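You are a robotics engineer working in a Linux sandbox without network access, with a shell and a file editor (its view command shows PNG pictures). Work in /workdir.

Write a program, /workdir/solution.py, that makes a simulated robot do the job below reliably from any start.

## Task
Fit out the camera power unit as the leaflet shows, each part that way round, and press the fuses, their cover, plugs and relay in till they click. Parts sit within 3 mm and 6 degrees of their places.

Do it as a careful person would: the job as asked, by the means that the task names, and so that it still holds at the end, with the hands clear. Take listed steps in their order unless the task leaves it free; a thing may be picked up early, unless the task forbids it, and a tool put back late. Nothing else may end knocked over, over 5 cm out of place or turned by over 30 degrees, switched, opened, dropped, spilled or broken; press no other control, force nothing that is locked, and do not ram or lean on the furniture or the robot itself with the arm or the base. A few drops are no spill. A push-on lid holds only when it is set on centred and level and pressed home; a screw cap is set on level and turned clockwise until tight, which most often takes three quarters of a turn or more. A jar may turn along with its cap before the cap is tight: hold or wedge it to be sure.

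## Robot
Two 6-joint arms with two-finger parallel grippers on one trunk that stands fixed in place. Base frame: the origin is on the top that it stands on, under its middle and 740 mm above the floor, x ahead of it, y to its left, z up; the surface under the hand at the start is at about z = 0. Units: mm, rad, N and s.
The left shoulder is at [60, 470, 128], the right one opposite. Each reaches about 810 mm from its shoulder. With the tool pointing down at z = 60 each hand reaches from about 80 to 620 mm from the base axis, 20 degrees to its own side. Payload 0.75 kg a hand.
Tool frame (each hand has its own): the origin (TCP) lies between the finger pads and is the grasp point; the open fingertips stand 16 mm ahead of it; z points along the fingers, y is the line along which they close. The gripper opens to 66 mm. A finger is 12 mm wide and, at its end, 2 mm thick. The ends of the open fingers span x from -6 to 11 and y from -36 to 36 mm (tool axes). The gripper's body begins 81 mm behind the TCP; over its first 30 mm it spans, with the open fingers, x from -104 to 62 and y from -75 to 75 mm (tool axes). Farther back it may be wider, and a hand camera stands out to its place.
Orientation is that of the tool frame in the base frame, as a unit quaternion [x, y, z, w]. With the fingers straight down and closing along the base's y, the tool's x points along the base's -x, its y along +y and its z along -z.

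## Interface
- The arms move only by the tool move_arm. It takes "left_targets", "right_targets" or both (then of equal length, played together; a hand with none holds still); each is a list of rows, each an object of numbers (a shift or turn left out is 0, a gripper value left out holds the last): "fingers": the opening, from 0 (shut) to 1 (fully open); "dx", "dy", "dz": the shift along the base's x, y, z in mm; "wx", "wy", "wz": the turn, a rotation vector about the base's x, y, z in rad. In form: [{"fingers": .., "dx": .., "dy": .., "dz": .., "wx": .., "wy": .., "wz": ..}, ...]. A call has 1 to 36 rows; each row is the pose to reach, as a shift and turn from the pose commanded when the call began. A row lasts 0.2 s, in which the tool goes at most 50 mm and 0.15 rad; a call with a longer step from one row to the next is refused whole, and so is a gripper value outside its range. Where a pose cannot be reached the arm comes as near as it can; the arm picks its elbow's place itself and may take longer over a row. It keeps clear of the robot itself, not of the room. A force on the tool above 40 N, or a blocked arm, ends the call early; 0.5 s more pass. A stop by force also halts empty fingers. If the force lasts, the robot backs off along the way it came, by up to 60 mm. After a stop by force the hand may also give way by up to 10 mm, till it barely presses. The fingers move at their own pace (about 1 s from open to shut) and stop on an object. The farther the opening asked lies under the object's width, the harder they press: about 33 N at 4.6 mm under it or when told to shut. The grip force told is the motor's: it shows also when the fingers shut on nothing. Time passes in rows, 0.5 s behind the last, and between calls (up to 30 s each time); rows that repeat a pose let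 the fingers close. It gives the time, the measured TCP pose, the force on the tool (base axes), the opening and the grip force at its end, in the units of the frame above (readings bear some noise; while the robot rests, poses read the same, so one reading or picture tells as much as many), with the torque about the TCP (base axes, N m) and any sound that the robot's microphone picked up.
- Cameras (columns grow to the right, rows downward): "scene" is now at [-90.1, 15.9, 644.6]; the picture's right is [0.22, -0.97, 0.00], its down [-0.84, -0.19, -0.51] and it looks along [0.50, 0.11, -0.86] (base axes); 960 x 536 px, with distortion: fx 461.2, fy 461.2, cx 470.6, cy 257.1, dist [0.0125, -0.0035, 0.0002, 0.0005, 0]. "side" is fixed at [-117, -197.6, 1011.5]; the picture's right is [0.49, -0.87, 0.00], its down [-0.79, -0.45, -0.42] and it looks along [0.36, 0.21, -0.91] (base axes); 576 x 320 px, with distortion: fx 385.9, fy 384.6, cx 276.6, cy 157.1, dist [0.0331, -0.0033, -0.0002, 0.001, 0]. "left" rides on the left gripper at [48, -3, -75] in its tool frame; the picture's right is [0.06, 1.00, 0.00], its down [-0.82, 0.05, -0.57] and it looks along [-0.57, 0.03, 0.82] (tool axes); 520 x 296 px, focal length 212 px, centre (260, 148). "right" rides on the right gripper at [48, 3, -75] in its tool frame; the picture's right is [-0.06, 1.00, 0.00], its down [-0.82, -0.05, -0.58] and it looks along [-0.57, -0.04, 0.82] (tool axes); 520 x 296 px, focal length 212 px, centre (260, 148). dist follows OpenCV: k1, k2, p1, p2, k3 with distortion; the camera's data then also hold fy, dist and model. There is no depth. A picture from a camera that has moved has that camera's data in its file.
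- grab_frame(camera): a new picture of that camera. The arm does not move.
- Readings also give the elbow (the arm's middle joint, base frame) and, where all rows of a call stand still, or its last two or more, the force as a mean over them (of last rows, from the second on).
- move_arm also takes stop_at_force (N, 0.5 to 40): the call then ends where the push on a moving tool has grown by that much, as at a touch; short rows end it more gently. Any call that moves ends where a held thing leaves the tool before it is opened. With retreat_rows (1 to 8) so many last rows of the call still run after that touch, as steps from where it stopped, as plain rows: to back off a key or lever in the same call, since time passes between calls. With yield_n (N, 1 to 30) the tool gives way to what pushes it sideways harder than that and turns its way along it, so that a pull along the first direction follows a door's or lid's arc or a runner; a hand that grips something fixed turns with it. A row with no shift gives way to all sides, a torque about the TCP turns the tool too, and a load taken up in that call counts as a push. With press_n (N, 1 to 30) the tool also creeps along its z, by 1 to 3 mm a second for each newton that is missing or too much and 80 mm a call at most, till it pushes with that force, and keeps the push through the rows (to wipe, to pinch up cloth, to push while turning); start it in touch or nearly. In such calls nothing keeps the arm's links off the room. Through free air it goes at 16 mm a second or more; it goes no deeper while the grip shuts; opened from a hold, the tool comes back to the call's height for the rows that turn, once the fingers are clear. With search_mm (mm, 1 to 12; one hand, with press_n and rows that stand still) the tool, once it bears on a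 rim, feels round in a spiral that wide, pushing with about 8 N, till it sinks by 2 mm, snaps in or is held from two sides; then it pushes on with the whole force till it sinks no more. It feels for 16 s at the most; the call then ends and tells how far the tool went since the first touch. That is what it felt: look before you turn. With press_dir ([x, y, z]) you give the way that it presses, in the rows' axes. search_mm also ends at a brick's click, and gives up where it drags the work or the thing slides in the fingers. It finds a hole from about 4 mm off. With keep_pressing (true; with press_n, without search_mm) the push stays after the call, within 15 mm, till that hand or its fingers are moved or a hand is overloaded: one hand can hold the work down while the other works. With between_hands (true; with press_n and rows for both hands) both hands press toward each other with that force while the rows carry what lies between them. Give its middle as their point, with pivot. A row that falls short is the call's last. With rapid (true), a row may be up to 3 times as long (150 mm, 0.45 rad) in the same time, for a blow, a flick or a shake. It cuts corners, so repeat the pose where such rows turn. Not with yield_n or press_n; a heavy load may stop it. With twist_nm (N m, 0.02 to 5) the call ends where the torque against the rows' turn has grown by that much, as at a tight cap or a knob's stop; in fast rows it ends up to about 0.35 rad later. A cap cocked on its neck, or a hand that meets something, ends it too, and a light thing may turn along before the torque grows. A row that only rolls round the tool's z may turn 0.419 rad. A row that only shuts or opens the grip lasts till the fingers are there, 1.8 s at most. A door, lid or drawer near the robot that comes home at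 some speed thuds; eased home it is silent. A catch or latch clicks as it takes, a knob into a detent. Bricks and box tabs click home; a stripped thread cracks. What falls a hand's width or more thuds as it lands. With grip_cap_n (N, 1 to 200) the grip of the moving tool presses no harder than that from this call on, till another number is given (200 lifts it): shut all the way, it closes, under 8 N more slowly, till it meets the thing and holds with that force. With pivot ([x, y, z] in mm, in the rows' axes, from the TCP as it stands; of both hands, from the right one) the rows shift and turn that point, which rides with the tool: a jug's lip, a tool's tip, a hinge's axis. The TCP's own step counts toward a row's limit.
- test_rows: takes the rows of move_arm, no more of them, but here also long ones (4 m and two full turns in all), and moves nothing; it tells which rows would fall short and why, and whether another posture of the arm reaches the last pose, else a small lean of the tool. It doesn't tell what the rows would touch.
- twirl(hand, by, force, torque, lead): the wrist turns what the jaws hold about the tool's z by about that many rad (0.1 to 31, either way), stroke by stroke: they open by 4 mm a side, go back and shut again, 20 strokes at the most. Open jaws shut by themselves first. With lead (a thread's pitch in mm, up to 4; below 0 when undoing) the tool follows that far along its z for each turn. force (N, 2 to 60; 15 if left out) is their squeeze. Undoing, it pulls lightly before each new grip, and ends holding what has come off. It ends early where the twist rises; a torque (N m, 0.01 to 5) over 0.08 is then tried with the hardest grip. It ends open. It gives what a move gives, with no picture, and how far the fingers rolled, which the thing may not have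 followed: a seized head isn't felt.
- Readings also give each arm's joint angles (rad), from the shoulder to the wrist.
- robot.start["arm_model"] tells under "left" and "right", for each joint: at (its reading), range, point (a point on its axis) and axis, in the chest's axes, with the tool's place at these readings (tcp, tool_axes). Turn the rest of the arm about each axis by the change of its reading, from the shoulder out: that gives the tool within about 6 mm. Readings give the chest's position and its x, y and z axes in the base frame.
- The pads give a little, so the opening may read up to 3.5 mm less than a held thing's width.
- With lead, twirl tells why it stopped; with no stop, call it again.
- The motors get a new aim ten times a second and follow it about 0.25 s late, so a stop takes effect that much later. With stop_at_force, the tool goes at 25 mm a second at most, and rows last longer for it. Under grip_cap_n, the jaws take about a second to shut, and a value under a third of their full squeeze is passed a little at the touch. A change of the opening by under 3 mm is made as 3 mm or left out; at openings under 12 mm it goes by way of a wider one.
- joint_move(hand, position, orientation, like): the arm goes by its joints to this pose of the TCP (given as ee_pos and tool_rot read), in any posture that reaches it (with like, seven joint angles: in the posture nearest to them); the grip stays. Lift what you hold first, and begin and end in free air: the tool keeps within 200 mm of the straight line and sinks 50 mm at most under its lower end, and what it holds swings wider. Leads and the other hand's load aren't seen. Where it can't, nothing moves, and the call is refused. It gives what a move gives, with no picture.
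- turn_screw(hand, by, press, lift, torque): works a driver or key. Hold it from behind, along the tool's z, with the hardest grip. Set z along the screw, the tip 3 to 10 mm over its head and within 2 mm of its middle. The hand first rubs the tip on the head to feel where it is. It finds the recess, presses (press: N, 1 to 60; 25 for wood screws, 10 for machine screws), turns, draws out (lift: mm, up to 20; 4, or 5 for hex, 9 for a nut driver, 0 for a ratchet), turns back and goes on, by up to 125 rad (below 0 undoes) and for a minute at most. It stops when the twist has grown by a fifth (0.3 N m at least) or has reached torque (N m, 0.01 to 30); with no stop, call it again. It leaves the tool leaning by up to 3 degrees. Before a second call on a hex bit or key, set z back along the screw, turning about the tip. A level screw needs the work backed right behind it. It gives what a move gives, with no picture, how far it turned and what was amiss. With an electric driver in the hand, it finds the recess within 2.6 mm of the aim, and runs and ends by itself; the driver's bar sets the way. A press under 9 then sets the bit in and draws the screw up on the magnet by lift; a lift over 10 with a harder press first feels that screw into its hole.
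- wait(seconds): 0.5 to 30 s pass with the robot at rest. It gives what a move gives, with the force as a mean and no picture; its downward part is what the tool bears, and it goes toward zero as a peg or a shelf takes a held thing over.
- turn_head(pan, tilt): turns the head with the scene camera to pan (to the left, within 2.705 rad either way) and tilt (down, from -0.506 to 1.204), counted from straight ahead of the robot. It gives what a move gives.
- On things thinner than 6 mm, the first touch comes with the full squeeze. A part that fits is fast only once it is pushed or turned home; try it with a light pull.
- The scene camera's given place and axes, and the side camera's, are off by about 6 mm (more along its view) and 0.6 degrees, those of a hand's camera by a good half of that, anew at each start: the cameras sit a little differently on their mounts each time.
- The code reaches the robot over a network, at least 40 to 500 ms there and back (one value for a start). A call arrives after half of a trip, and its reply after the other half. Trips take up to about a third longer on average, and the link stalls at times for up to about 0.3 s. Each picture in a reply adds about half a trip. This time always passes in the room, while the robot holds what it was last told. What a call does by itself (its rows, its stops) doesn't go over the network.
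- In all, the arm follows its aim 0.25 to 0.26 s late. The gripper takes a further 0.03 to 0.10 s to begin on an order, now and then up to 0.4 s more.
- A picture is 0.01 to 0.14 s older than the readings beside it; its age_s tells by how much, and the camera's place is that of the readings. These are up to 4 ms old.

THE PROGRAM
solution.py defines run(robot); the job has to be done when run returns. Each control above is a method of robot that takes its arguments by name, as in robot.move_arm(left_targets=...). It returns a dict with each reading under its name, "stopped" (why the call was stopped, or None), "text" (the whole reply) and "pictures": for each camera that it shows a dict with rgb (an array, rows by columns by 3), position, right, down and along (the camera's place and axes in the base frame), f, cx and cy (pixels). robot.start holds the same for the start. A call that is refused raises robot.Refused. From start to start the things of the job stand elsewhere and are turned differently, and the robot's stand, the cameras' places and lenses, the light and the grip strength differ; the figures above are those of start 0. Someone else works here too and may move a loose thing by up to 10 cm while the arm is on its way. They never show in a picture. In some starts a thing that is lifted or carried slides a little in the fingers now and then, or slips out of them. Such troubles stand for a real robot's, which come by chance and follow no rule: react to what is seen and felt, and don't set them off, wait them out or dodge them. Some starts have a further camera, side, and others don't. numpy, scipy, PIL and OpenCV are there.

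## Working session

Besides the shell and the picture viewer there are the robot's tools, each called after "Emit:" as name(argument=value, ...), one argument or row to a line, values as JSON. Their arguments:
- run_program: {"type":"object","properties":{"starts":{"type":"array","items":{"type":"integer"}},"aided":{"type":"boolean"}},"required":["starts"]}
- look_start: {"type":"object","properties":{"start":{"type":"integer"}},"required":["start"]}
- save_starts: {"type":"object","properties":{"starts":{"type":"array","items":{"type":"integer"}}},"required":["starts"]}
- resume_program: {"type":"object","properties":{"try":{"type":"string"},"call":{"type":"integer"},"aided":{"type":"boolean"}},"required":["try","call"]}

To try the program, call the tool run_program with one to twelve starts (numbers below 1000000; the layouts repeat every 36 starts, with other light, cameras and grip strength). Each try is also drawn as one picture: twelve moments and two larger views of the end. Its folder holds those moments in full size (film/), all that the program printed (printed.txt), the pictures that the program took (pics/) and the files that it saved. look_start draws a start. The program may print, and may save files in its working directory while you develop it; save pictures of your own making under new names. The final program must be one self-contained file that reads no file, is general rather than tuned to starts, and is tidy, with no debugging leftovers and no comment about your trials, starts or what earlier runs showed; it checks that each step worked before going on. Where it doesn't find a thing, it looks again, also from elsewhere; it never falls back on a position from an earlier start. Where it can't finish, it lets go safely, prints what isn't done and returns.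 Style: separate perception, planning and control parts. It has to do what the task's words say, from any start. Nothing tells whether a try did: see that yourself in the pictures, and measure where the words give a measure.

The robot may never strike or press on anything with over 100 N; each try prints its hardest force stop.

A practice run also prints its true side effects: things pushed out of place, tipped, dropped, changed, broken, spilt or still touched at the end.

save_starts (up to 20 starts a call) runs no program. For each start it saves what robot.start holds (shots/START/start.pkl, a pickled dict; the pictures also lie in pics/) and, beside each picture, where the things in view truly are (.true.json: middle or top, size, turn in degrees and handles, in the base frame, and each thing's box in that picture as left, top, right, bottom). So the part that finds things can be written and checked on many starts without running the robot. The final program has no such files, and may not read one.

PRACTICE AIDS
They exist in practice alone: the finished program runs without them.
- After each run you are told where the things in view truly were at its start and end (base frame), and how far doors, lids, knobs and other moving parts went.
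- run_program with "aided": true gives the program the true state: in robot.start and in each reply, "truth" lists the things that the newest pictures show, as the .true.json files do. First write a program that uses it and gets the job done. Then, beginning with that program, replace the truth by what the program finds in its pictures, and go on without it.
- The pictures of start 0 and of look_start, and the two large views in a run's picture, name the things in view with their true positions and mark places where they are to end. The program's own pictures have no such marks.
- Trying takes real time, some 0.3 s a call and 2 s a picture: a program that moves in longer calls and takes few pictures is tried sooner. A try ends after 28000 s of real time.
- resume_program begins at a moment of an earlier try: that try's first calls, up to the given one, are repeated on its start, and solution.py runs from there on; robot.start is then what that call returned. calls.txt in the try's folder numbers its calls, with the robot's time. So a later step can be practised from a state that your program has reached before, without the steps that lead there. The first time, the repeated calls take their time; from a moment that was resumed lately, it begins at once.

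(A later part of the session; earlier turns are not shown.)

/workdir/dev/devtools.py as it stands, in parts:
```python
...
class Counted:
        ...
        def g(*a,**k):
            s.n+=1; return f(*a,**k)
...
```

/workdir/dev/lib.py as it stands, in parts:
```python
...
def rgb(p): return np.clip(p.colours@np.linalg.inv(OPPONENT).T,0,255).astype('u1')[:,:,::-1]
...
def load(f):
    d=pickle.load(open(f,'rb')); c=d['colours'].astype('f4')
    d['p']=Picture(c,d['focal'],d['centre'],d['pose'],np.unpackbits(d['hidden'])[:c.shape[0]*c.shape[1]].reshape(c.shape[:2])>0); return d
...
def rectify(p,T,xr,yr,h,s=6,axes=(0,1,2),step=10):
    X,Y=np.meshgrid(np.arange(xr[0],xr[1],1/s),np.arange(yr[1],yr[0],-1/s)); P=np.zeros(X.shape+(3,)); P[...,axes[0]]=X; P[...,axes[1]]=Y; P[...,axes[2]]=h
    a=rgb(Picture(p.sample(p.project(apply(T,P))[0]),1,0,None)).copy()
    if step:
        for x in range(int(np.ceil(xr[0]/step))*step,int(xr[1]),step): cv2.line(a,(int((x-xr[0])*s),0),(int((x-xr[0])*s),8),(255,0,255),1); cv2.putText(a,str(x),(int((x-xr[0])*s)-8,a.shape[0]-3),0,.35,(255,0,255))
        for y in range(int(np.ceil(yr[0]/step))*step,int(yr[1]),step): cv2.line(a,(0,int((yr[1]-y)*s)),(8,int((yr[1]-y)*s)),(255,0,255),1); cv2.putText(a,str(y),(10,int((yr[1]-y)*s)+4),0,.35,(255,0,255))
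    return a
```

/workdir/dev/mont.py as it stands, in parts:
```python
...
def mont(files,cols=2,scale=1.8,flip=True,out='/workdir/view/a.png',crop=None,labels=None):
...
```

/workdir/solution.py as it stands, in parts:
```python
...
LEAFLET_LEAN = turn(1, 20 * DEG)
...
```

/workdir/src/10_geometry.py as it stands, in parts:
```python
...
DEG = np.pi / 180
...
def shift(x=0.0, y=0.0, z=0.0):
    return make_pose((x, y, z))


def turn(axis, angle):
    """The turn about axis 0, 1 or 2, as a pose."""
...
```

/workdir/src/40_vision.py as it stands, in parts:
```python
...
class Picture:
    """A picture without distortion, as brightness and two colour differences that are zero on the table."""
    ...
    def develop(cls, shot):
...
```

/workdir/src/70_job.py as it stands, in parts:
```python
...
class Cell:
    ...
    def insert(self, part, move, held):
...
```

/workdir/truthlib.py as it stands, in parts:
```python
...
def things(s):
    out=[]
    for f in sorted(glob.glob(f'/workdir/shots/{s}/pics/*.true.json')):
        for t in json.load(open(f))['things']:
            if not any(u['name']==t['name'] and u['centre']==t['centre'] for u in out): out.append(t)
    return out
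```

```bash
cd /workdir && cat dev/devtools.py dev/base2.py dev/lib.py dev/kv.py dev/tr.sh dev/e14.py dev/truthworld.py truthlib.py; cat dev/s2.py
```

```text
import pickle,time,os
np.set_printoptions(precision=2,suppress=True,linewidth=200)
_T0=time.time(); _N=[0]
def trace(*a):
    with open('trace.txt','a') as f: print('%4d %4d'%(time.time()-_T0,time.process_time()),*[round(float(x),2) if isinstance(x,(float,np.floating)) else x for x in a],file=f)
def keep(name,picture=None,items=(),**more):
    _N[0]+=1; os.makedirs('keep',exist_ok=True); d=dict(more)
    if picture is not None: d.update(colours=picture.colours.astype('f2'),focal=picture.focal,centre=picture.centre,pose=picture.pose,hidden=np.packbits(picture.hidden),items=list(items))
    pickle.dump(d,open('keep/%03d_%s.pkl'%(_N[0],name.replace(' ','_')),'wb')); return _N[0]
def trace_text(reply):
    odd=[l for l in reply.get('text','').splitlines() if not l.startswith(('clock','left_','right_','chest','head pan','stops so far','hardest press','left joints allow','right joints allow'))]
    if odd: trace('TEXT',' | '.join(odd)[:500])

class Counted:
    """dev: counts the robot's calls"""
    def __init__(s,robot): s._r=robot; s.n=0; s.start=robot.start; s.Refused=robot.Refused
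    def __getattr__(s,name):
        f=getattr(s._r,name)
        def g(*a,**k):
            s.n+=1; return f(*a,**k)
        return g
def _arm_state(a): return dict(errors=a.kinematics.errors,mount=a.kinematics.mount,fs=a.friction.state.copy(),fd=a.friction.doubt.copy(),aim=a.aim,q=a.q,gap=a.gap)
def checkpoint(name,c,**more):
    n=getattr(c.robot,'n',-1); os.makedirs('keep',exist_ok=True)
    d=dict(arms={h:_arm_state(a) for h,a in c.arms.items()},cal=set(c.calibrated),parked=set(c.parked),chassis=c.chassis.pose,
           parts=[(p.pose,p.doubt,p.seated,p.done) for p in c.parts],
           others=[([(l,h,(60,60,60)) for l,h in zip(t.shape.low,t.shape.high)] if t.shape is not STAND else 'stand',t.pose,t.doubt) for t in c.things if t is not c.chassis and t not in c.parts],**more)
    pickle.dump(d,open('keep/state_%d.pkl'%n,'wb')); trace('CHECKPOINT',n,name)
def restore(robot,path):
    d=pickle.load(open(path,'rb')); c=Cell(Counted(robot)); c.chassis.pose=d['chassis']; c.calibrated,c.parked=d['cal'],d['parked']
    for h,s in d['arms'].items():
        a=c.arms[h]; a.kinematics.errors,a.kinematics.mount,a.friction.state,a.friction.doubt,a.aim=s['errors'],s['mount'],s['fs'],s['fd'],s['aim']
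    for p,s in zip(c.parts,d['parts']): p.pose,p.doubt,p.seated,p.done=s
    others=[Thing(STAND if b=='stand' else Shape(b),T,u) for b,T,u in d['others']]
    c.stand=next((t for t in others if t.shape is STAND),None)
    c.things[:]=others+[c.chassis]+c.parts
    return c,d
def truth_world(T,parts):
    """dev only: things from the truth list"""
    names={'supply':'supply module','battery':'backup battery','plug':'output plug','relay':'blue relay'}
    things=fixtures(); left=list(T); out={}
    for t in T:
        c=t['centre']; y=t['yaw']*DEG
        if t['name']=='power unit chassis': out['chassis']=Thing(CHASSIS,shift(c[0],c[1])@turn(2,y+np.pi/2)); things.append(out['chassis'])
        if t['name']=='fuse stand': out['stand']=Thing(STAND,shift(c[0],c[1])@turn(2,y+np.pi/2),0.5); things.append(out['stand'])
        if t['name']=='leaflet': things.append(Thing(LEAFLET,shift(c[0],c[1])@turn(2,y+np.pi/2)@shift(-96)@LEAFLET_LEAN,3)); out['leaflet']=things[-1]
        if t['name']=='sensor board': things.append(Thing(KIT_BOARD,shift(c[0]+42,c[1]-44),3))
    if 'leaflet' not in out: things.append(Thing(LEAFLET,shift(490,120)@LEAFLET_LEAN,3))
    things.append(Thing(Shape(box(300,50,1500,100,0,900,WHITE)),shift(0,out['chassis'].pose[1,3]+485)))
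    for p in parts:
        t=next((t for t in left if t['name']==names.get(p.kind.name,p.kind.name)),None)
        if t is None: continue
        left.remove(t); c=t['centre']
        R=turn(2,t['yaw']*DEG)@(turn(1,t['tilt']*DEG) if p.kind.small else np.eye(4))
        p.pose=shift(*c)@R@shift(*-p.shape.centre); p.doubt=1
    return things+parts,out

def aided_start(robot):
    c=Cell(robot); tmp=[Thing(LEAFLET,shift(480,120)@LEAFLET_LEAN,3)]; c.things+=tmp
    for a in c.arms.values(): a.settle()
    c.park('left'); c.park('right'); robot.turn_head(pan=0.1,tilt=0.98)
    r=robot.grab_frame(camera='scene'); T=list(r['truth']); T+=[t for t in robot.start['truth'] if not any(u['name']==t['name'] and np.linalg.norm(np.subtract(u['centre'],t['centre']))<3 for u in T)]
    things,o=truth_world(T,c.parts); c.chassis=o['chassis']; c.things[:]=things
    return c

NAMES={'supply':'supply module','battery':'backup battery','plug':'output plug','relay':'blue relay'}
def truth_of(c,part):
    T=c.robot.grab_frame(camera='left')['truth']; ch=[t for t in T if t['name']=='power unit chassis']
    ts=[t for t in T if t['name']==NAMES.get(part.kind.name,part.kind.name)]
    if not ts or not ch: return None
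    C=shift(*ch[0]['centre'][:2])@turn(2,ch[0]['yaw']*DEG+np.pi/2); want=apply(C@part.seat,part.shape.centre)
    t=min(ts,key=lambda t:np.linalg.norm(np.array(t['centre'])-want)); return (np.array(t['centre'])-want).round(1),t['yaw'],t['tilt']
D=np.array([1,1,1,57,57,57])
import glob,pickle,sys,os,time,json
sys.path.insert(0,'/workdir/dev'); sys.path.insert(0,'/workdir')
from mont import mont
VERBOSE=[True]
def trace(*a):
    if VERBOSE[0]: print(*a)
def keep(*a,**k): pass
for _f in sorted(glob.glob('/workdir/src/[1-8]*.py')): exec(compile(open(_f).read(),_f,'exec'))
np.set_printoptions(precision=2,suppress=True,linewidth=200)
def rgb(p): return np.clip(p.colours@np.linalg.inv(OPPONENT).T,0,255).astype('u1')[:,:,::-1]
def draw(p,items,s=2,mask=False,im=None):
    im=cv2.resize(rgb(p) if im is None else im,None,fx=s,fy=s,interpolation=cv2.INTER_CUBIC)
    if mask:
        c=cv2.findContours(cv2.resize(p.hidden.astype('u1'),None,fx=s,fy=s),cv2.RETR_LIST,cv2.CHAIN_APPROX_SIMPLE)[0]; cv2.drawContours(im,c,-1,(0,255,255),1)
    for sh,T in items:
        e=edges_as_seen(p,sh,T); uv=p.project(apply(T,e.points))[0]
        for a,b in zip(uv-e.tangents*.6,uv+e.tangents*.6): cv2.line(im,tuple(np.int32(((a+.5)*s-.5)*16)),tuple(np.int32(((b+.5)*s-.5)*16)),(255,0,255),1,cv2.LINE_AA,4)
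    return im
def trace_text(r): pass
def shapes():
    d={p.kind.name:p.shape for p in parts_in_order()}; d.update(chassis=CHASSIS,stand=STAND); return d
def load(f):
    d=pickle.load(open(f,'rb')); c=d['colours'].astype('f4')
    d['p']=Picture(c,d['focal'],d['centre'],d['pose'],np.unpackbits(d['hidden'])[:c.shape[0]*c.shape[1]].reshape(c.shape[:2])>0); return d
def zoomed(p,point,span,items=(),half=150,gain=1.0):
    px,depth=p.project(point); z=2*half/(span*p.focal/depth)
    v=Picture(p.colours,p.focal,p.centre,p.pose).crop(px,half,z); v.colours=v.colours*gain; a=rgb(v).copy()
    for sh,T in items:
        e=edges_as_seen(p,sh,T)
        for u in v.project(apply(T,e.points))[0]: cv2.circle(a,tuple(np.int32(np.clip(u,-99,999)*16)),14,(255,0,255),-1,cv2.LINE_AA,4)
    return a[::-1,::-1].copy()
def rectify(p,T,xr,yr,h,s=6,axes=(0,1,2),step=10):
    X,Y=np.meshgrid(np.arange(xr[0],xr[1],1/s),np.arange(yr[1],yr[0],-1/s)); P=np.zeros(X.shape+(3,)); P[...,axes[0]]=X; P[...,axes[1]]=Y; P[...,axes[2]]=h
    a=rgb(Picture(p.sample(p.project(apply(T,P))[0]),1,0,None)).copy()
    if step:
        for x in range(int(np.ceil(xr[0]/step))*step,int(xr[1]),step): cv2.line(a,(int((x-xr[0])*s),0),(int((x-xr[0])*s),8),(255,0,255),1); cv2.putText(a,str(x),(int((x-xr[0])*s)-8,a.shape[0]-3),0,.35,(255,0,255))
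        for y in range(int(np.ceil(yr[0]/step))*step,int(yr[1]),step): cv2.line(a,(0,int((yr[1]-y)*s)),(8,int((yr[1]-y)*s)),(255,0,255),1); cv2.putText(a,str(y),(10,int((yr[1]-y)*s)+4),0,.35,(255,0,255))
    return a
"""kv.py run-dir span(0=whole) cols overlay numbers..."""
from lib import *
S=shapes(); run=sys.argv[1]; span=float(sys.argv[2]); ims=[]; lab=[]
for n in sys.argv[5:]:
    for f in sorted(glob.glob(f'{run}/keep/{int(n):03d}_*' if n.isdigit() else f'{run}/keep/*{n}*')):
        d=load(f); it=[(S[k],T) for k,T in d['items'] if T is not None]; ov=it if sys.argv[4]=='1' else []
        if span: ims.append(zoomed(d['p'],apply(it[0][1],it[0][0].centre),span,ov,120))
        else: ims.append(draw(d['p'],ov,1.5 if int(sys.argv[3])<3 else 1)[::-1,::-1].copy())
        lab.append(os.path.basename(f)[:-4])
mont(ims,int(sys.argv[3]),1,False,labels=lab)
#!/bin/bash
grep -v "  view" $1/trace.txt | sed 's/np.float64//g; s/  */ /g; s/\[ /[/g; s/ \]/]/g' | cut -c1-${2:-220}
def truth_world(T,parts):
    """dev only: things from the truth list"""
    names={'supply':'supply module','battery':'backup battery','plug':'output plug','relay':'blue relay'}
    things=fixtures(); left=list(T); out={}
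    for t in T:
        c=t['centre']; y=t['yaw']*DEG
        if t['name']=='power unit chassis': out['chassis']=Thing(CHASSIS,shift(c[0],c[1])@turn(2,y+np.pi/2)); things.append(out['chassis'])
        if t['name']=='fuse stand': out['stand']=Thing(STAND,shift(c[0],c[1])@turn(2,y+np.pi/2),0.5); things.append(out['stand'])
        if t['name']=='leaflet': things.append(Thing(LEAFLET,shift(c[0],c[1])@turn(2,y+np.pi/2)@shift(-96)@LEAFLET_LEAN,3)); out['leaflet']=things[-1]
        if t['name']=='sensor board': things.append(Thing(KIT_BOARD,shift(c[0]+42,c[1]-44),3))
    if 'leaflet' not in out: things.append(Thing(LEAFLET,shift(490,120)@LEAFLET_LEAN,3))
    things.append(Thing(Shape(box(300,50,1500,100,0,900,WHITE)),shift(0,out['chassis'].pose[1,3]+485)))
    for p in parts:
        t=next((t for t in left if t['name']==names.get(p.kind.name,p.kind.name)),None)
        if t is None: continue
        left.remove(t); c=t['centre']
        R=turn(2,t['yaw']*DEG)@(turn(1,t['tilt']*DEG) if p.kind.small else np.eye(4))
        p.pose=shift(*c)@R@shift(*-p.shape.centre); p.doubt=1
    return things+parts,out

def aided_start(robot):
    c=Cell(robot); tmp=[Thing(LEAFLET,shift(480,120)@LEAFLET_LEAN,3)]; c.things+=tmp
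    for a in c.arms.values(): a.settle()
    c.park('left'); c.park('right'); robot.turn_head(pan=0.1,tilt=0.98)
    r=robot.grab_frame(camera='scene'); T=list(r['truth']); T+=[t for t in robot.start['truth'] if not any(u['name']==t['name'] and np.linalg.norm(np.subtract(u['centre'],t['centre']))<3 for u in T)]
    things,o=truth_world(T,c.parts); c.chassis=o['chassis']; c.things[:]=things
    return c

NAMES={'supply':'supply module','battery':'backup battery','plug':'output plug','relay':'blue relay'}
def truth_of(c,part):
    T=c.robot.grab_frame(camera='left')['truth']; ch=[t for t in T if t['name']=='power unit chassis']
    ts=[t for t in T if t['name']==NAMES.get(part.kind.name,part.kind.name)]
    if not ts or not ch: return None
    C=shift(*ch[0]['centre'][:2])@turn(2,ch[0]['yaw']*DEG+np.pi/2); want=apply(C@part.seat,part.shape.centre)
    t=min(ts,key=lambda t:np.linalg.norm(np.array(t['centre'])-want)); return (np.array(t['centre'])-want).round(1),t['yaw'],t['tilt']
D=np.array([1,1,1,57,57,57])
def run(robot):
    c,d=restore(robot,STATE); a=c.arms['left']; rng=np.random.default_rng(1); part=c.parts[d['index']]; seat=d['seat']; held=d['held']; rim=part.kind.rim
    def where():
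        nonlocal held
        p=a.look(); T=a.pose@inverse(held); pr=belief([1,.4,1],[.01,.02,.01],a.pose[:3,:3]); f=fit_edges([p],part.shape,T,pr,(5,4,3,2),edges_in_clutter); f=fit_edges([p],part.shape,f.pose,pr,(2,2),edges_as_seen,T)
        part.pose=f.pose; held=inverse(f.pose)@a.pose
        return fit_edges([p.without([x for x in c.parts if x.pose is not None])],CHASSIS,c.chassis.pose,belief(4,.01),(6,4,3,2,2)).pose@seat
    off=lambda:step_between(target,a.pose@inverse(held))*D
    for k in range(20):
        target=where(); ang=rng.uniform(0,6.28); r=(1.0,1.8,2.6)[k%3]; aim=shift(r*np.cos(ang),r*np.sin(ang))@target
        for h in (5,3,1.5): a.move(shift(z=rim+h)@aim@held,4)
        before=off()[:2]; a.move(shift(z=rim-3.5)@aim@held,3,free=False); o=off(); txt=''; t0=a.reply['clock']
        if o[2]>rim-2:
            if k%2:
                a.send([a.aim]*2,press_n=6,search_mm=4,press_dir=[0,0,-1]); txt='builtin %s'%off().round(1); a.aim=a.read_pose
            else:
                for rad in (1.2,2.2,3.2,4.2):
                    ring=[shift(rad*np.cos(t),rad*np.sin(t),rim-4.5)@aim@held for t in np.arange(11)*2*np.pi/10]
                    a.follow([a.kinematics.true_joints(x) for x in ring],free=False)
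                    if off()[2]<rim-2: break
                txt='own %.1f %s'%(rad,off().round(1))
        trace('RES',k,before.round(1),'->',o[:3].round(1),txt,'%.0fs'%(a.reply['clock']-t0),a.force.round(),truth_of(c,part))
        a.move(shift(z=rim+8-off()[2])@a.pose,4,free=False)
        if 'builtin' in txt: a.settle()
        a.move(shift(z=rim+8)@target@held,4)
        if a.gap<10: break
STATE='/workdir/runs/015_start0/keep/state_309.pkl'
def truth_world(T,parts):
    """dev only: things from the truth list"""
    names={'supply':'supply module','battery':'backup battery','plug':'output plug','relay':'blue relay'}
    things=fixtures(); left=list(T); out={}
    for t in T:
        c=t['centre']; y=t['yaw']*DEG
        if t['name']=='power unit chassis': out['chassis']=Thing(CHASSIS,shift(c[0],c[1])@turn(2,y+np.pi/2)); things.append(out['chassis'])
        if t['name']=='fuse stand': out['stand']=Thing(STAND,shift(c[0],c[1])@turn(2,y+np.pi/2),0.5); things.append(out['stand'])
        if t['name']=='leaflet': things.append(Thing(LEAFLET,shift(c[0],c[1])@turn(2,y+np.pi/2)@shift(-96)@LEAFLET_LEAN,3)); out['leaflet']=things[-1]
        if t['name']=='sensor board': things.append(Thing(KIT_BOARD,shift(c[0]+42,c[1]-44),3))
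    if 'leaflet' not in out: things.append(Thing(LEAFLET,shift(490,120)@LEAFLET_LEAN,3))
    things.append(Thing(Shape(box(300,50,1500,100,0,900,WHITE)),shift(0,out['chassis'].pose[1,3]+485)))
    for p in parts:
        t=next((t for t in left if t['name']==names.get(p.kind.name,p.kind.name)),None)
        if t is None: continue
        left.remove(t); c=t['centre']
        R=turn(2,t['yaw']*DEG)@(turn(1,t['tilt']*DEG) if p.kind.small else np.eye(4))
        p.pose=shift(*c)@R@shift(*-p.shape.centre); p.doubt=1
    return things+parts,out

def aided_start(robot):
    c=Cell(robot); tmp=[Thing(LEAFLET,shift(480,120)@LEAFLET_LEAN,3)]; c.things+=tmp
    for a in c.arms.values(): a.settle()
    c.park('left'); c.park('right'); robot.turn_head(pan=0.1,tilt=0.98)
    r=robot.grab_frame(camera='scene'); T=list(r['truth']); T+=[t for t in robot.start['truth'] if not any(u['name']==t['name'] and np.linalg.norm(np.subtract(u['centre'],t['centre']))<3 for u in T)]
    things,o=truth_world(T,c.parts); c.chassis=o['chassis']; c.things[:]=things
    return c
import json,glob
def things(s):
    out=[]
    for f in sorted(glob.glob(f'/workdir/shots/{s}/pics/*.true.json')):
        for t in json.load(open(f))['things']:
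            if not any(u['name']==t['name'] and u['centre']==t['centre'] for u in out): out.append(t)
    return out
from lib import *
from truthlib import things as TT
NM={'supply':'supply module','battery':'backup battery','plug':'output plug','relay':'blue relay'}
ims=[];lab=[]
for s in map(int,sys.argv[1:]):
    t0=time.time(); p=Picture.develop(pickle.load(open(f'runs/008_start{s}/scene.pkl','rb'))); p=p.without(fixtures()); ov=Overview(p)
    ch=find_chassis(ov); stand,boards=find_boards(ov); back=find_backdrop(ov); t1=time.time()
    allowed=~(back|grown(boards,4)|ov.covered([Thing(CHASSIS,ch)])); T=TT(s); out=[]
    im=rgb(Picture(p.sample(ov.pixels),1,0,None)).copy(); im[~ov.bare]=im[~ov.bare]*.7+np.array([0,0,70]); im[back]=im[back]*.6+np.array([90,0,0]); im[boards]=im[boards]*.6+np.array([0,90,0])
    for k in dict.fromkeys(q.kind for q in parts_in_order()):
        F=spot_parts(ov,k,allowed,7 if k.name=='plug' else 3); tr=[t['centre'] for t in T if t['name']==NM.get(k.name,k.name)]
        out.append(k.name[:4]+':'+','.join('%d%s'%(sc*100,'' if not tr else '*' if min(np.linalg.norm((apply(P,k.shape.centre)-c)[:2]) for c in tr)<22 else '') for sc,P in F))
    print(s,'%.1f %.1f'%(t1-t0,time.time()-t1),ch[:2,3].round(),None if stand is None else stand[:2,3].round(),*out)
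    ims.append(im[::-1,::-1].copy()); lab.append(str(s))
mont(ims[:6],3,1,False,labels=lab[:6])
```

```bash
cd /workdir && python3 dev/s2.py 0 1 2 3 4 5; cat dev/mont.py; cat layouts.txt | head -50
```

```text
0 1.7 5.0 [312. 107.] [ 276. -136.] supp:53,53,52 batt:92*,56,47 purp:93* pink:83,64,55 oran:60,58,56 red :93*,57,55 fuse:60*,56,46 plug:95*,95*,95*,93*,86*,84*,44 rela:89*,45,33
1 1.6 4.4 [317.  92.] [ 306. -134.] supp:77*,51,50 batt:49,48,33 purp:89* pink:81,64,57* oran:80*,76,76 red :92*,52,51 fuse:66,62*,34 plug:96*,96*,93*,92*,90*,89*,77* rela:94*,88*,51*
2 1.6 4.5 [326. 201.] [294. -48.] supp:48,47,46 batt:75*,49,47 purp:78 pink:79,68,66 oran:73,67,57 red :61,53,53 fuse:74,69*,34 plug:94*,91*,91*,91*,91*,47,46 rela:93*,91*,42
3 1.7 4.6 [323. 100.] [ 293. -148.] supp:83*,48,47 batt:90*,50,49 purp:93* pink:81,69,69 oran:62,57,56 red :72,52,51 fuse:77*,64,52 plug:94*,94*,94*,93*,93,92*,49 rela:94*,80*,48
4 1.6 5.1 [252. 148.] [216. -95.] supp:79*,78*,48 batt:88*,51,50 purp:91*,86* pink:84*,82*,64 oran:91*,70,69 red :91*,64,59 fuse:71*,64*,40 plug:95*,92*,92*,92*,88*,85*,83* rela:89*,77,21*
5 1.6 5.2 [302. 181.] [280. -57.] supp:50,48,47 batt:88,52,49 purp:81*,80* pink:52*,32,29 oran:71,71,59 red :92*,71,57 fuse:53*,45,45 plug:96*,96*,95,94,93,89*,88* rela:90,78,42
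import cv2,numpy as np,sys
def mont(files,cols=2,scale=1.8,flip=True,out='/workdir/view/a.png',crop=None,labels=None):
    ims=[]
    for i,f in enumerate(files):
        im=cv2.imread(f) if isinstance(f,str) else f
        if flip and im.shape[1]==520: im=im[::-1,::-1]
        if crop: im=im[crop[1]:crop[3],crop[0]:crop[2]]
        im=cv2.resize(im,None,fx=scale,fy=scale,interpolation=cv2.INTER_CUBIC)
        t=labels[i] if labels else (f.split('/')[-1][:-4] if isinstance(f,str) else '')
        cv2.putText(im,t,(5,16),0,.5,(0,255,255),1,cv2.LINE_AA); ims.append(im)
    H=max(i.shape[0] for i in ims); W=max(i.shape[1] for i in ims)
    ims=[np.pad(i,((0,H-i.shape[0]),(0,W-i.shape[1]),(0,0))) for i in ims]
    while len(ims)%cols: ims.append(np.zeros_like(ims[0]))
    cv2.imwrite(out,np.vstack([np.hstack(ims[i:i+cols]) for i in range(0,len(ims),cols)]))
if __name__=='__main__':
    import argparse
    a=argparse.ArgumentParser(); a.add_argument('f',nargs='+'); a.add_argument('-c',type=int,default=2); a.add_argument('-s',type=float,default=1.8); a.add_argument('-n',action='store_true'); a.add_argument('-o',default='/workdir/view/a.png'); a.add_argument('-r',type=int,nargs=4)
    a=a.parse_args(); mont(a.f,a.c,a.s,not a.n,a.o,a.r)
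--- 0 ['scene', 'right', 'left', 'side'] [0.223, 1.038] [-90.1  15.9 644.6] [310.3, 171.6, 282.2] [335.6, -112.8, 244.5]
    supply module [58.0, 185.0, 17.0] [99.0, 52.0, 34.0] -68.0 0 
    backup battery [425.0, 315.0, 26.0] [97.0, 43.0, 52.0] 66.0 0 
    purple fuse [262.0, -303.0, 3.0] [5.0, 19.0, 19.0] 141.0 90 
    pink fuse [158.0, -50.0, 3.0] [5.0, 19.0, 19.0] -170.0 90 
    orange fuse [231.0, -50.0, 3.0] [5.0, 19.0, 19.0] -62.0 90 
    red fuse [393.0, -111.0, 3.0] [5.0, 19.0, 19.0] -25.0 90 
    output plug [449.0, 132.0, 6.0] [16.0, 12.0, 23.0] 156.0 90 
    output plug [346.0, -159.0, 6.0] [16.0, 12.0, 23.0] -103.0 90 
    output plug [451.0, 37.0, 6.0] [16.0, 12.0, 23.0] -66.0 90 
    output plug [437.0, -194.0, 6.0] [16.0, 12.0, 23.0] -71.0 90 
    blue relay [167.0, 27.0, 14.0] [28.0, 28.0, 36.0] 30.0 90 
    fuse cover [216.0, 313.0, 14.0] [133.0, 34.0, 28.0] -138.0 0 
    fuse stand [278.0, -145.0, 8.0] [160.0, 110.0, 15.0] -90.0 0 
    power unit chassis [313.0, 100.0, 11.0] [250.0, 200.0, 23.0] -90.0 0 
    leaflet [594.0, 185.0, 133.0] [420.0, 193.0, 265.0] -85.0 0 
    sensor board [296.0, -376.0, 23.0] [46.0, 46.0, 14.0] -90.0 0 
--- 1 ['scene', 'right', 'left', 'side'] [0.351, 1.068] [-96.1  23.4 645. ] [344.9, 83.0, 240.4] [355.6, -220.3, 238.5]
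    supply module [250.0, 389.0, 17.0] [99.0, 52.0, 34.0] 155.0 0 
    backup battery [125.0, 2.0, 26.0] [97.0, 43.0, 52.0] 4.0 0 
    purple fuse [481.0, -242.0, 3.0] [5.0, 19.0, 19.0] 131.0 90 
    pink fuse [249.0, -210.0, 6.0] [5.0, 19.0, 19.0] -84.0 110 
    orange fuse [361.0, -206.0, 6.0] [5.0, 19.0, 19.0] 1.0 110 
    red fuse [424.0, -159.0, 3.0] [5.0, 19.0, 19.0] -32.0 90 
    output plug [182.0, -187.0, 6.0] [16.0, 12.0, 23.0] -123.0 90 
    output plug [99.0, -121.0, 6.0] [16.0, 12.0, 23.0] -77.0 90 
    output plug [163.0, -130.0, 6.0] [16.0, 12.0, 23.0] -87.0 90 
    output plug [524.0, -204.0, 6.0] [16.0, 12.0, 23.0] 21.0 90 
    blue relay [503.0, 165.0, 14.0] [28.0, 28.0, 36.0] 145.0 90 
    fuse cover [419.0, 331.0, 14.0] [133.0, 34.0, 28.0] -70.0 0 
    power unit chassis [313.0, 100.0, 11.0] [250.0, 200.0, 23.0] -90.0 0 
    fuse stand [302.0, -126.0, 8.0] [160.0, 110.0, 15.0] -91.0 0 
    sealing ring [380.0, -376.0, 18.0] [58.0, 58.0, 4.0] -90.0 0 
    sensor board [296.0, -376.0, 23.0] [46.0, 46.0, 14.0] -90.0 0 
--- 2 ['scene', 'right', 'left', 'side'] [0.093, 1.079] [-93.    6.3 644.3] [276.6, 314.5, 329.3] [395.9, -469.8, 204.7]
    supply module [238.0, 414.0, 17.0] [99.0, 52.0, 34.0] 153.0 0 
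    backup battery [360.0, 402.0, 26.0] [97.0, 43.0, 52.0] -67.0 0 
    purple fuse [340.0, -56.0, 6.0] [5.0, 19.0, 19.0] 20.0 100 
    pink fuse [316.0, -184.0, 3.0] [5.0, 19.0, 19.0] 64.0 90 
    orange fuse [374.0, 32.0, 3.0] [5.0, 19.0, 19.0] -1.0 90 
    red fuse [139.0, 158.0, 3.0] [5.0, 19.0, 19.0] 98.0 90 
    output plug [83.0, -70.0, 6.0] [16.0, 12.0, 23.0] 88.0 90 
    output plug [70.0, 78.0, 6.0] [16.0, 12.0, 23.0] 108.0 90 
    output plug [116.0, 258.0, 6.0] [16.0, 12.0, 23.0] 17.0 90 
    output plug [75.0, 143.0, 6.0] [16.0, 12.0, 23.0] -1.0 90 
    blue relay [378.0, -122.0, 14.0] [28.0, 28.0, 36.0] 174.0 90 
    fuse cover [515.0, 535.0, 14.0] [133.0, 34.0, 28.0] 142.0 0 
    diode ring [380.0, -364.0, 19.0] [46.0, 46.0, 6.0] -90.0 0 
    power board [296.0, -364.0, 21.0] [46.0, 46.0, 11.0] -90.0 0 
    ribbed parts board [338.0, -320.0, 8.0] [170.0, 160.0, 16.0] -90.0 0 
```

View /workdir/view/a.png

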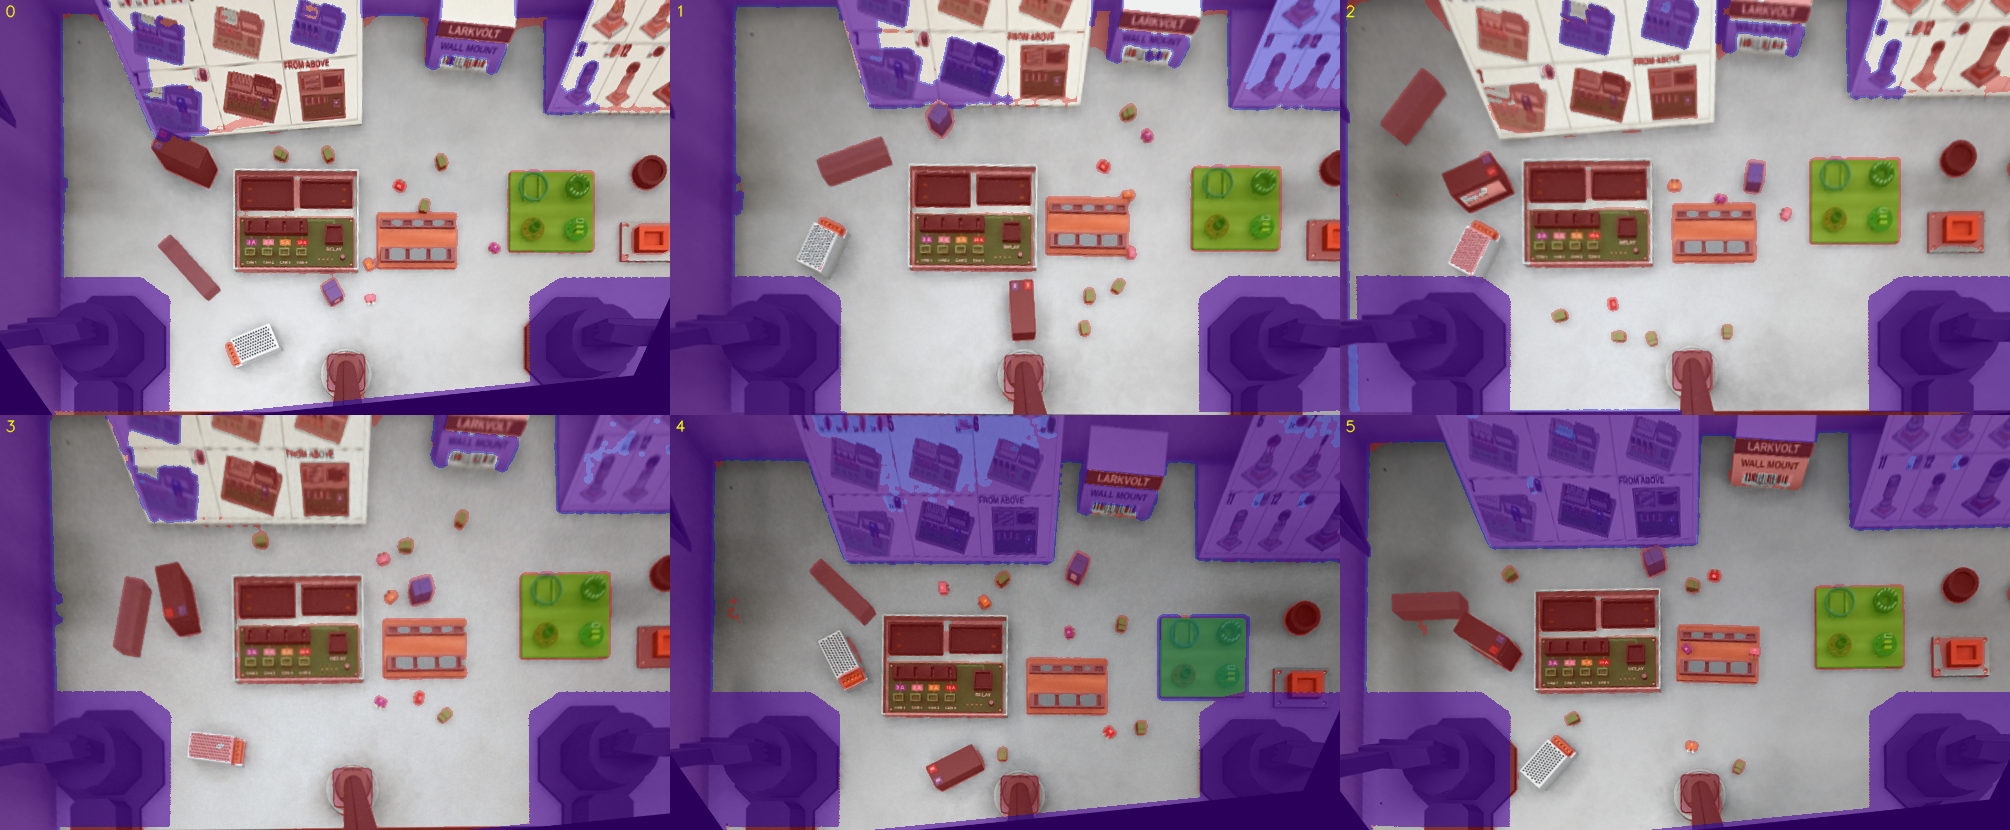

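```bash
cd /workdir && cat > dev/s4.py <<'E'
from lib import *
ims=[]
for s in map(int,sys.argv[1:]):
    p=Picture.develop(pickle.load(open(f'runs/008_start{s}/scene.pkl','rb'))); ims.append(rgb(p).copy())
mont(ims,2,1,False,labels=sys.argv[1:])
E
python3 dev/s4.py 0 2 4 9; python3 - <<'E'
import sys; sys.path.insert(0,'/workdir')
from truthlib import things
for s in range(36):
    T=things(s); g=lambda n:[(t['centre'][:2],t['yaw']) for t in T if t['name']==n]
    print(s,g('leaflet'),g('power unit chassis'),[ (t['name'],t['centre'],t['size']) for t in T if 'box' in t['name'] or 'carton' in t['name']])
E
```

```text
0 [([594.0, 185.0], -85.0)] [([313.0, 100.0], -90.0)] []
1 [] [([313.0, 100.0], -90.0)] []
2 [] [] []
3 [([617.0, 177.0], -91.0)] [([313.0, 100.0], -90.0)] []
4 [([577.0, 146.0], -90.0)] [([263.0, 150.0], -90.0)] []
5 [] [] []
6 [] [([313.0, 100.0], -90.0)] []
7 [] [([313.0, 100.0], -90.0)] []
8 [] [([313.0, 100.0], -90.0)] []
9 [([631.0, 93.0], -89.0)] [([313.0, 100.0], -90.0)] []
10 [([637.0, 100.0], -90.0)] [([313.0, 100.0], -90.0)] []
11 [([613.0, 93.0], -92.0)] [([313.0, 100.0], -90.0)] []
12 [([637.0, 100.0], -90.0)] [([313.0, 100.0], -90.0)] []
13 [] [([313.0, 100.0], -90.0)] []
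14 [([637.0, 100.0], -90.0)] [([313.0, 100.0], -90.0)] []
15 [([614.0, 86.0], -88.0)] [([313.0, 100.0], -90.0)] []
16 [([606.0, 156.0], -91.0)] [([313.0, 100.0], -90.0)] []
17 [([628.0, 115.0], -91.0)] [([313.0, 100.0], -90.0)] []
18 [([637.0, 100.0], -90.0)] [([313.0, 100.0], -90.0)] []
19 [([637.0, 100.0], -90.0)] [([313.0, 100.0], -90.0)] []
20 [([624.0, 78.0], -88.0)] [([313.0, 100.0], -90.0)] []
21 [] [([313.0, 150.0], -90.0)] []
22 [([624.0, 66.0], -90.0)] [([313.0, 100.0], -90.0)] []
23 [] [([313.0, 100.0], -90.0)] []
24 [([632.0, 84.0], -91.0)] [([313.0, 100.0], -90.0)] []
25 [] [([313.0, 100.0], -90.0)] []
26 [([637.0, 100.0], -90.0)] [([313.0, 100.0], -90.0)] []
27 [([629.0, 153.0], -88.0)] [([313.0, 100.0], -90.0)] []
28 [([637.0, -620.0], -90.0)] [] []
29 [([634.0, 81.0], -89.0)] [([313.0, 100.0], -90.0)] []
30 [([637.0, 100.0], -90.0)] [([313.0, 100.0], -90.0)] []
31 [([587.0, -570.0], -90.0)] [] []
32 [([637.0, 100.0], -90.0)] [([313.0, 100.0], -90.0)] []
33 [([587.0, -520.0], -90.0)] [] []
34 [([637.0, 100.0], -90.0)] [([313.0, 100.0], -90.0)] []
35 [([587.0, 150.0], -90.0)] [([263.0, 150.0], -90.0)] []
```

View /workdir/view/a.png

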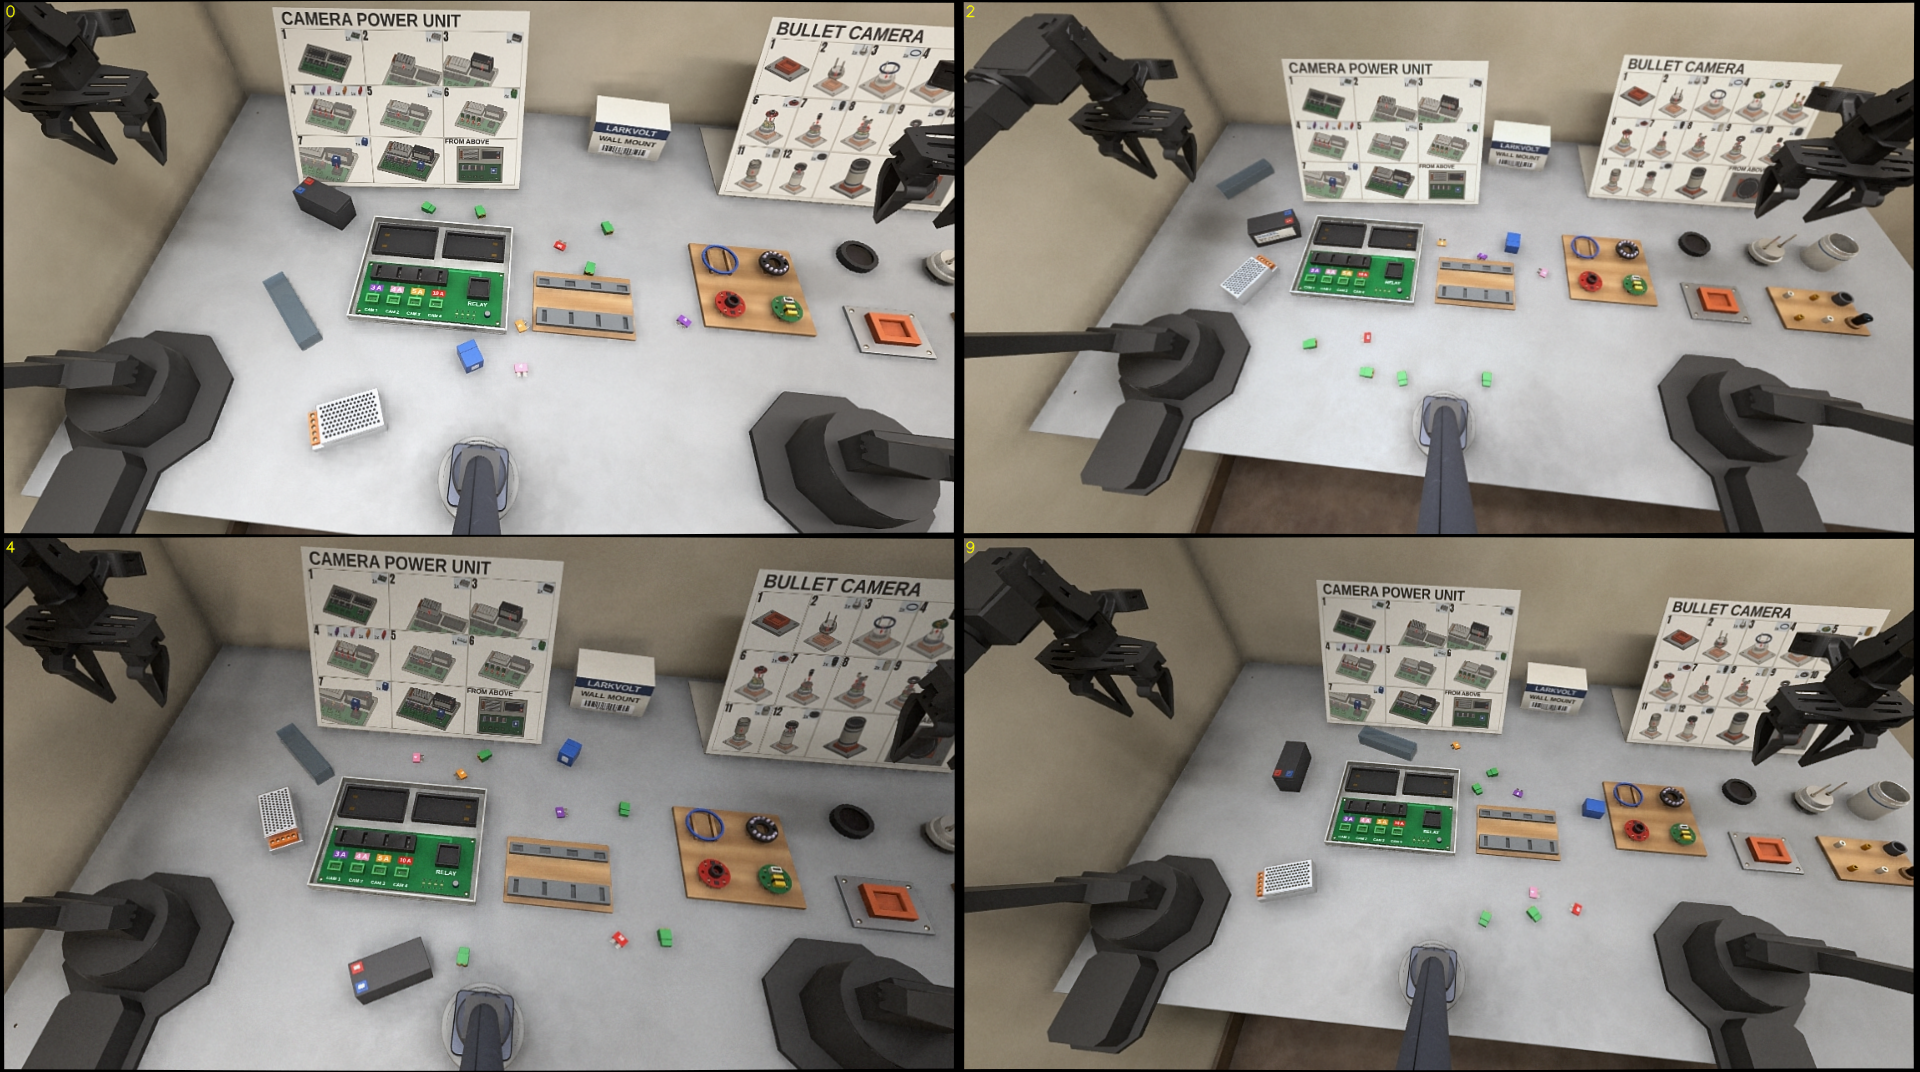

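```bash
cd /workdir && cat > dev/s5.py <<'E'
from lib import *
from truthlib import things as TT
ims=[]
for s in (4,0,10,3):
    p=Picture.develop(pickle.load(open(f'runs/008_start{s}/scene.pkl','rb')))
    t=[t for t in TT(s) if t['name']=='leaflet'][0]; c=t['centre']
    T=shift(c[0],c[1])@turn(2,t['yaw']*DEG+np.pi/2)@shift(-96)@LEAFLET_LEAN@turn(2,np.pi)
    ims.append(rectify(p,T,(-240,240),(-30,310),0,1.6,(1,2,0),40))
mont(ims,2,1,False)
E
python3 dev/s5.py
```

```text
(no output)
```

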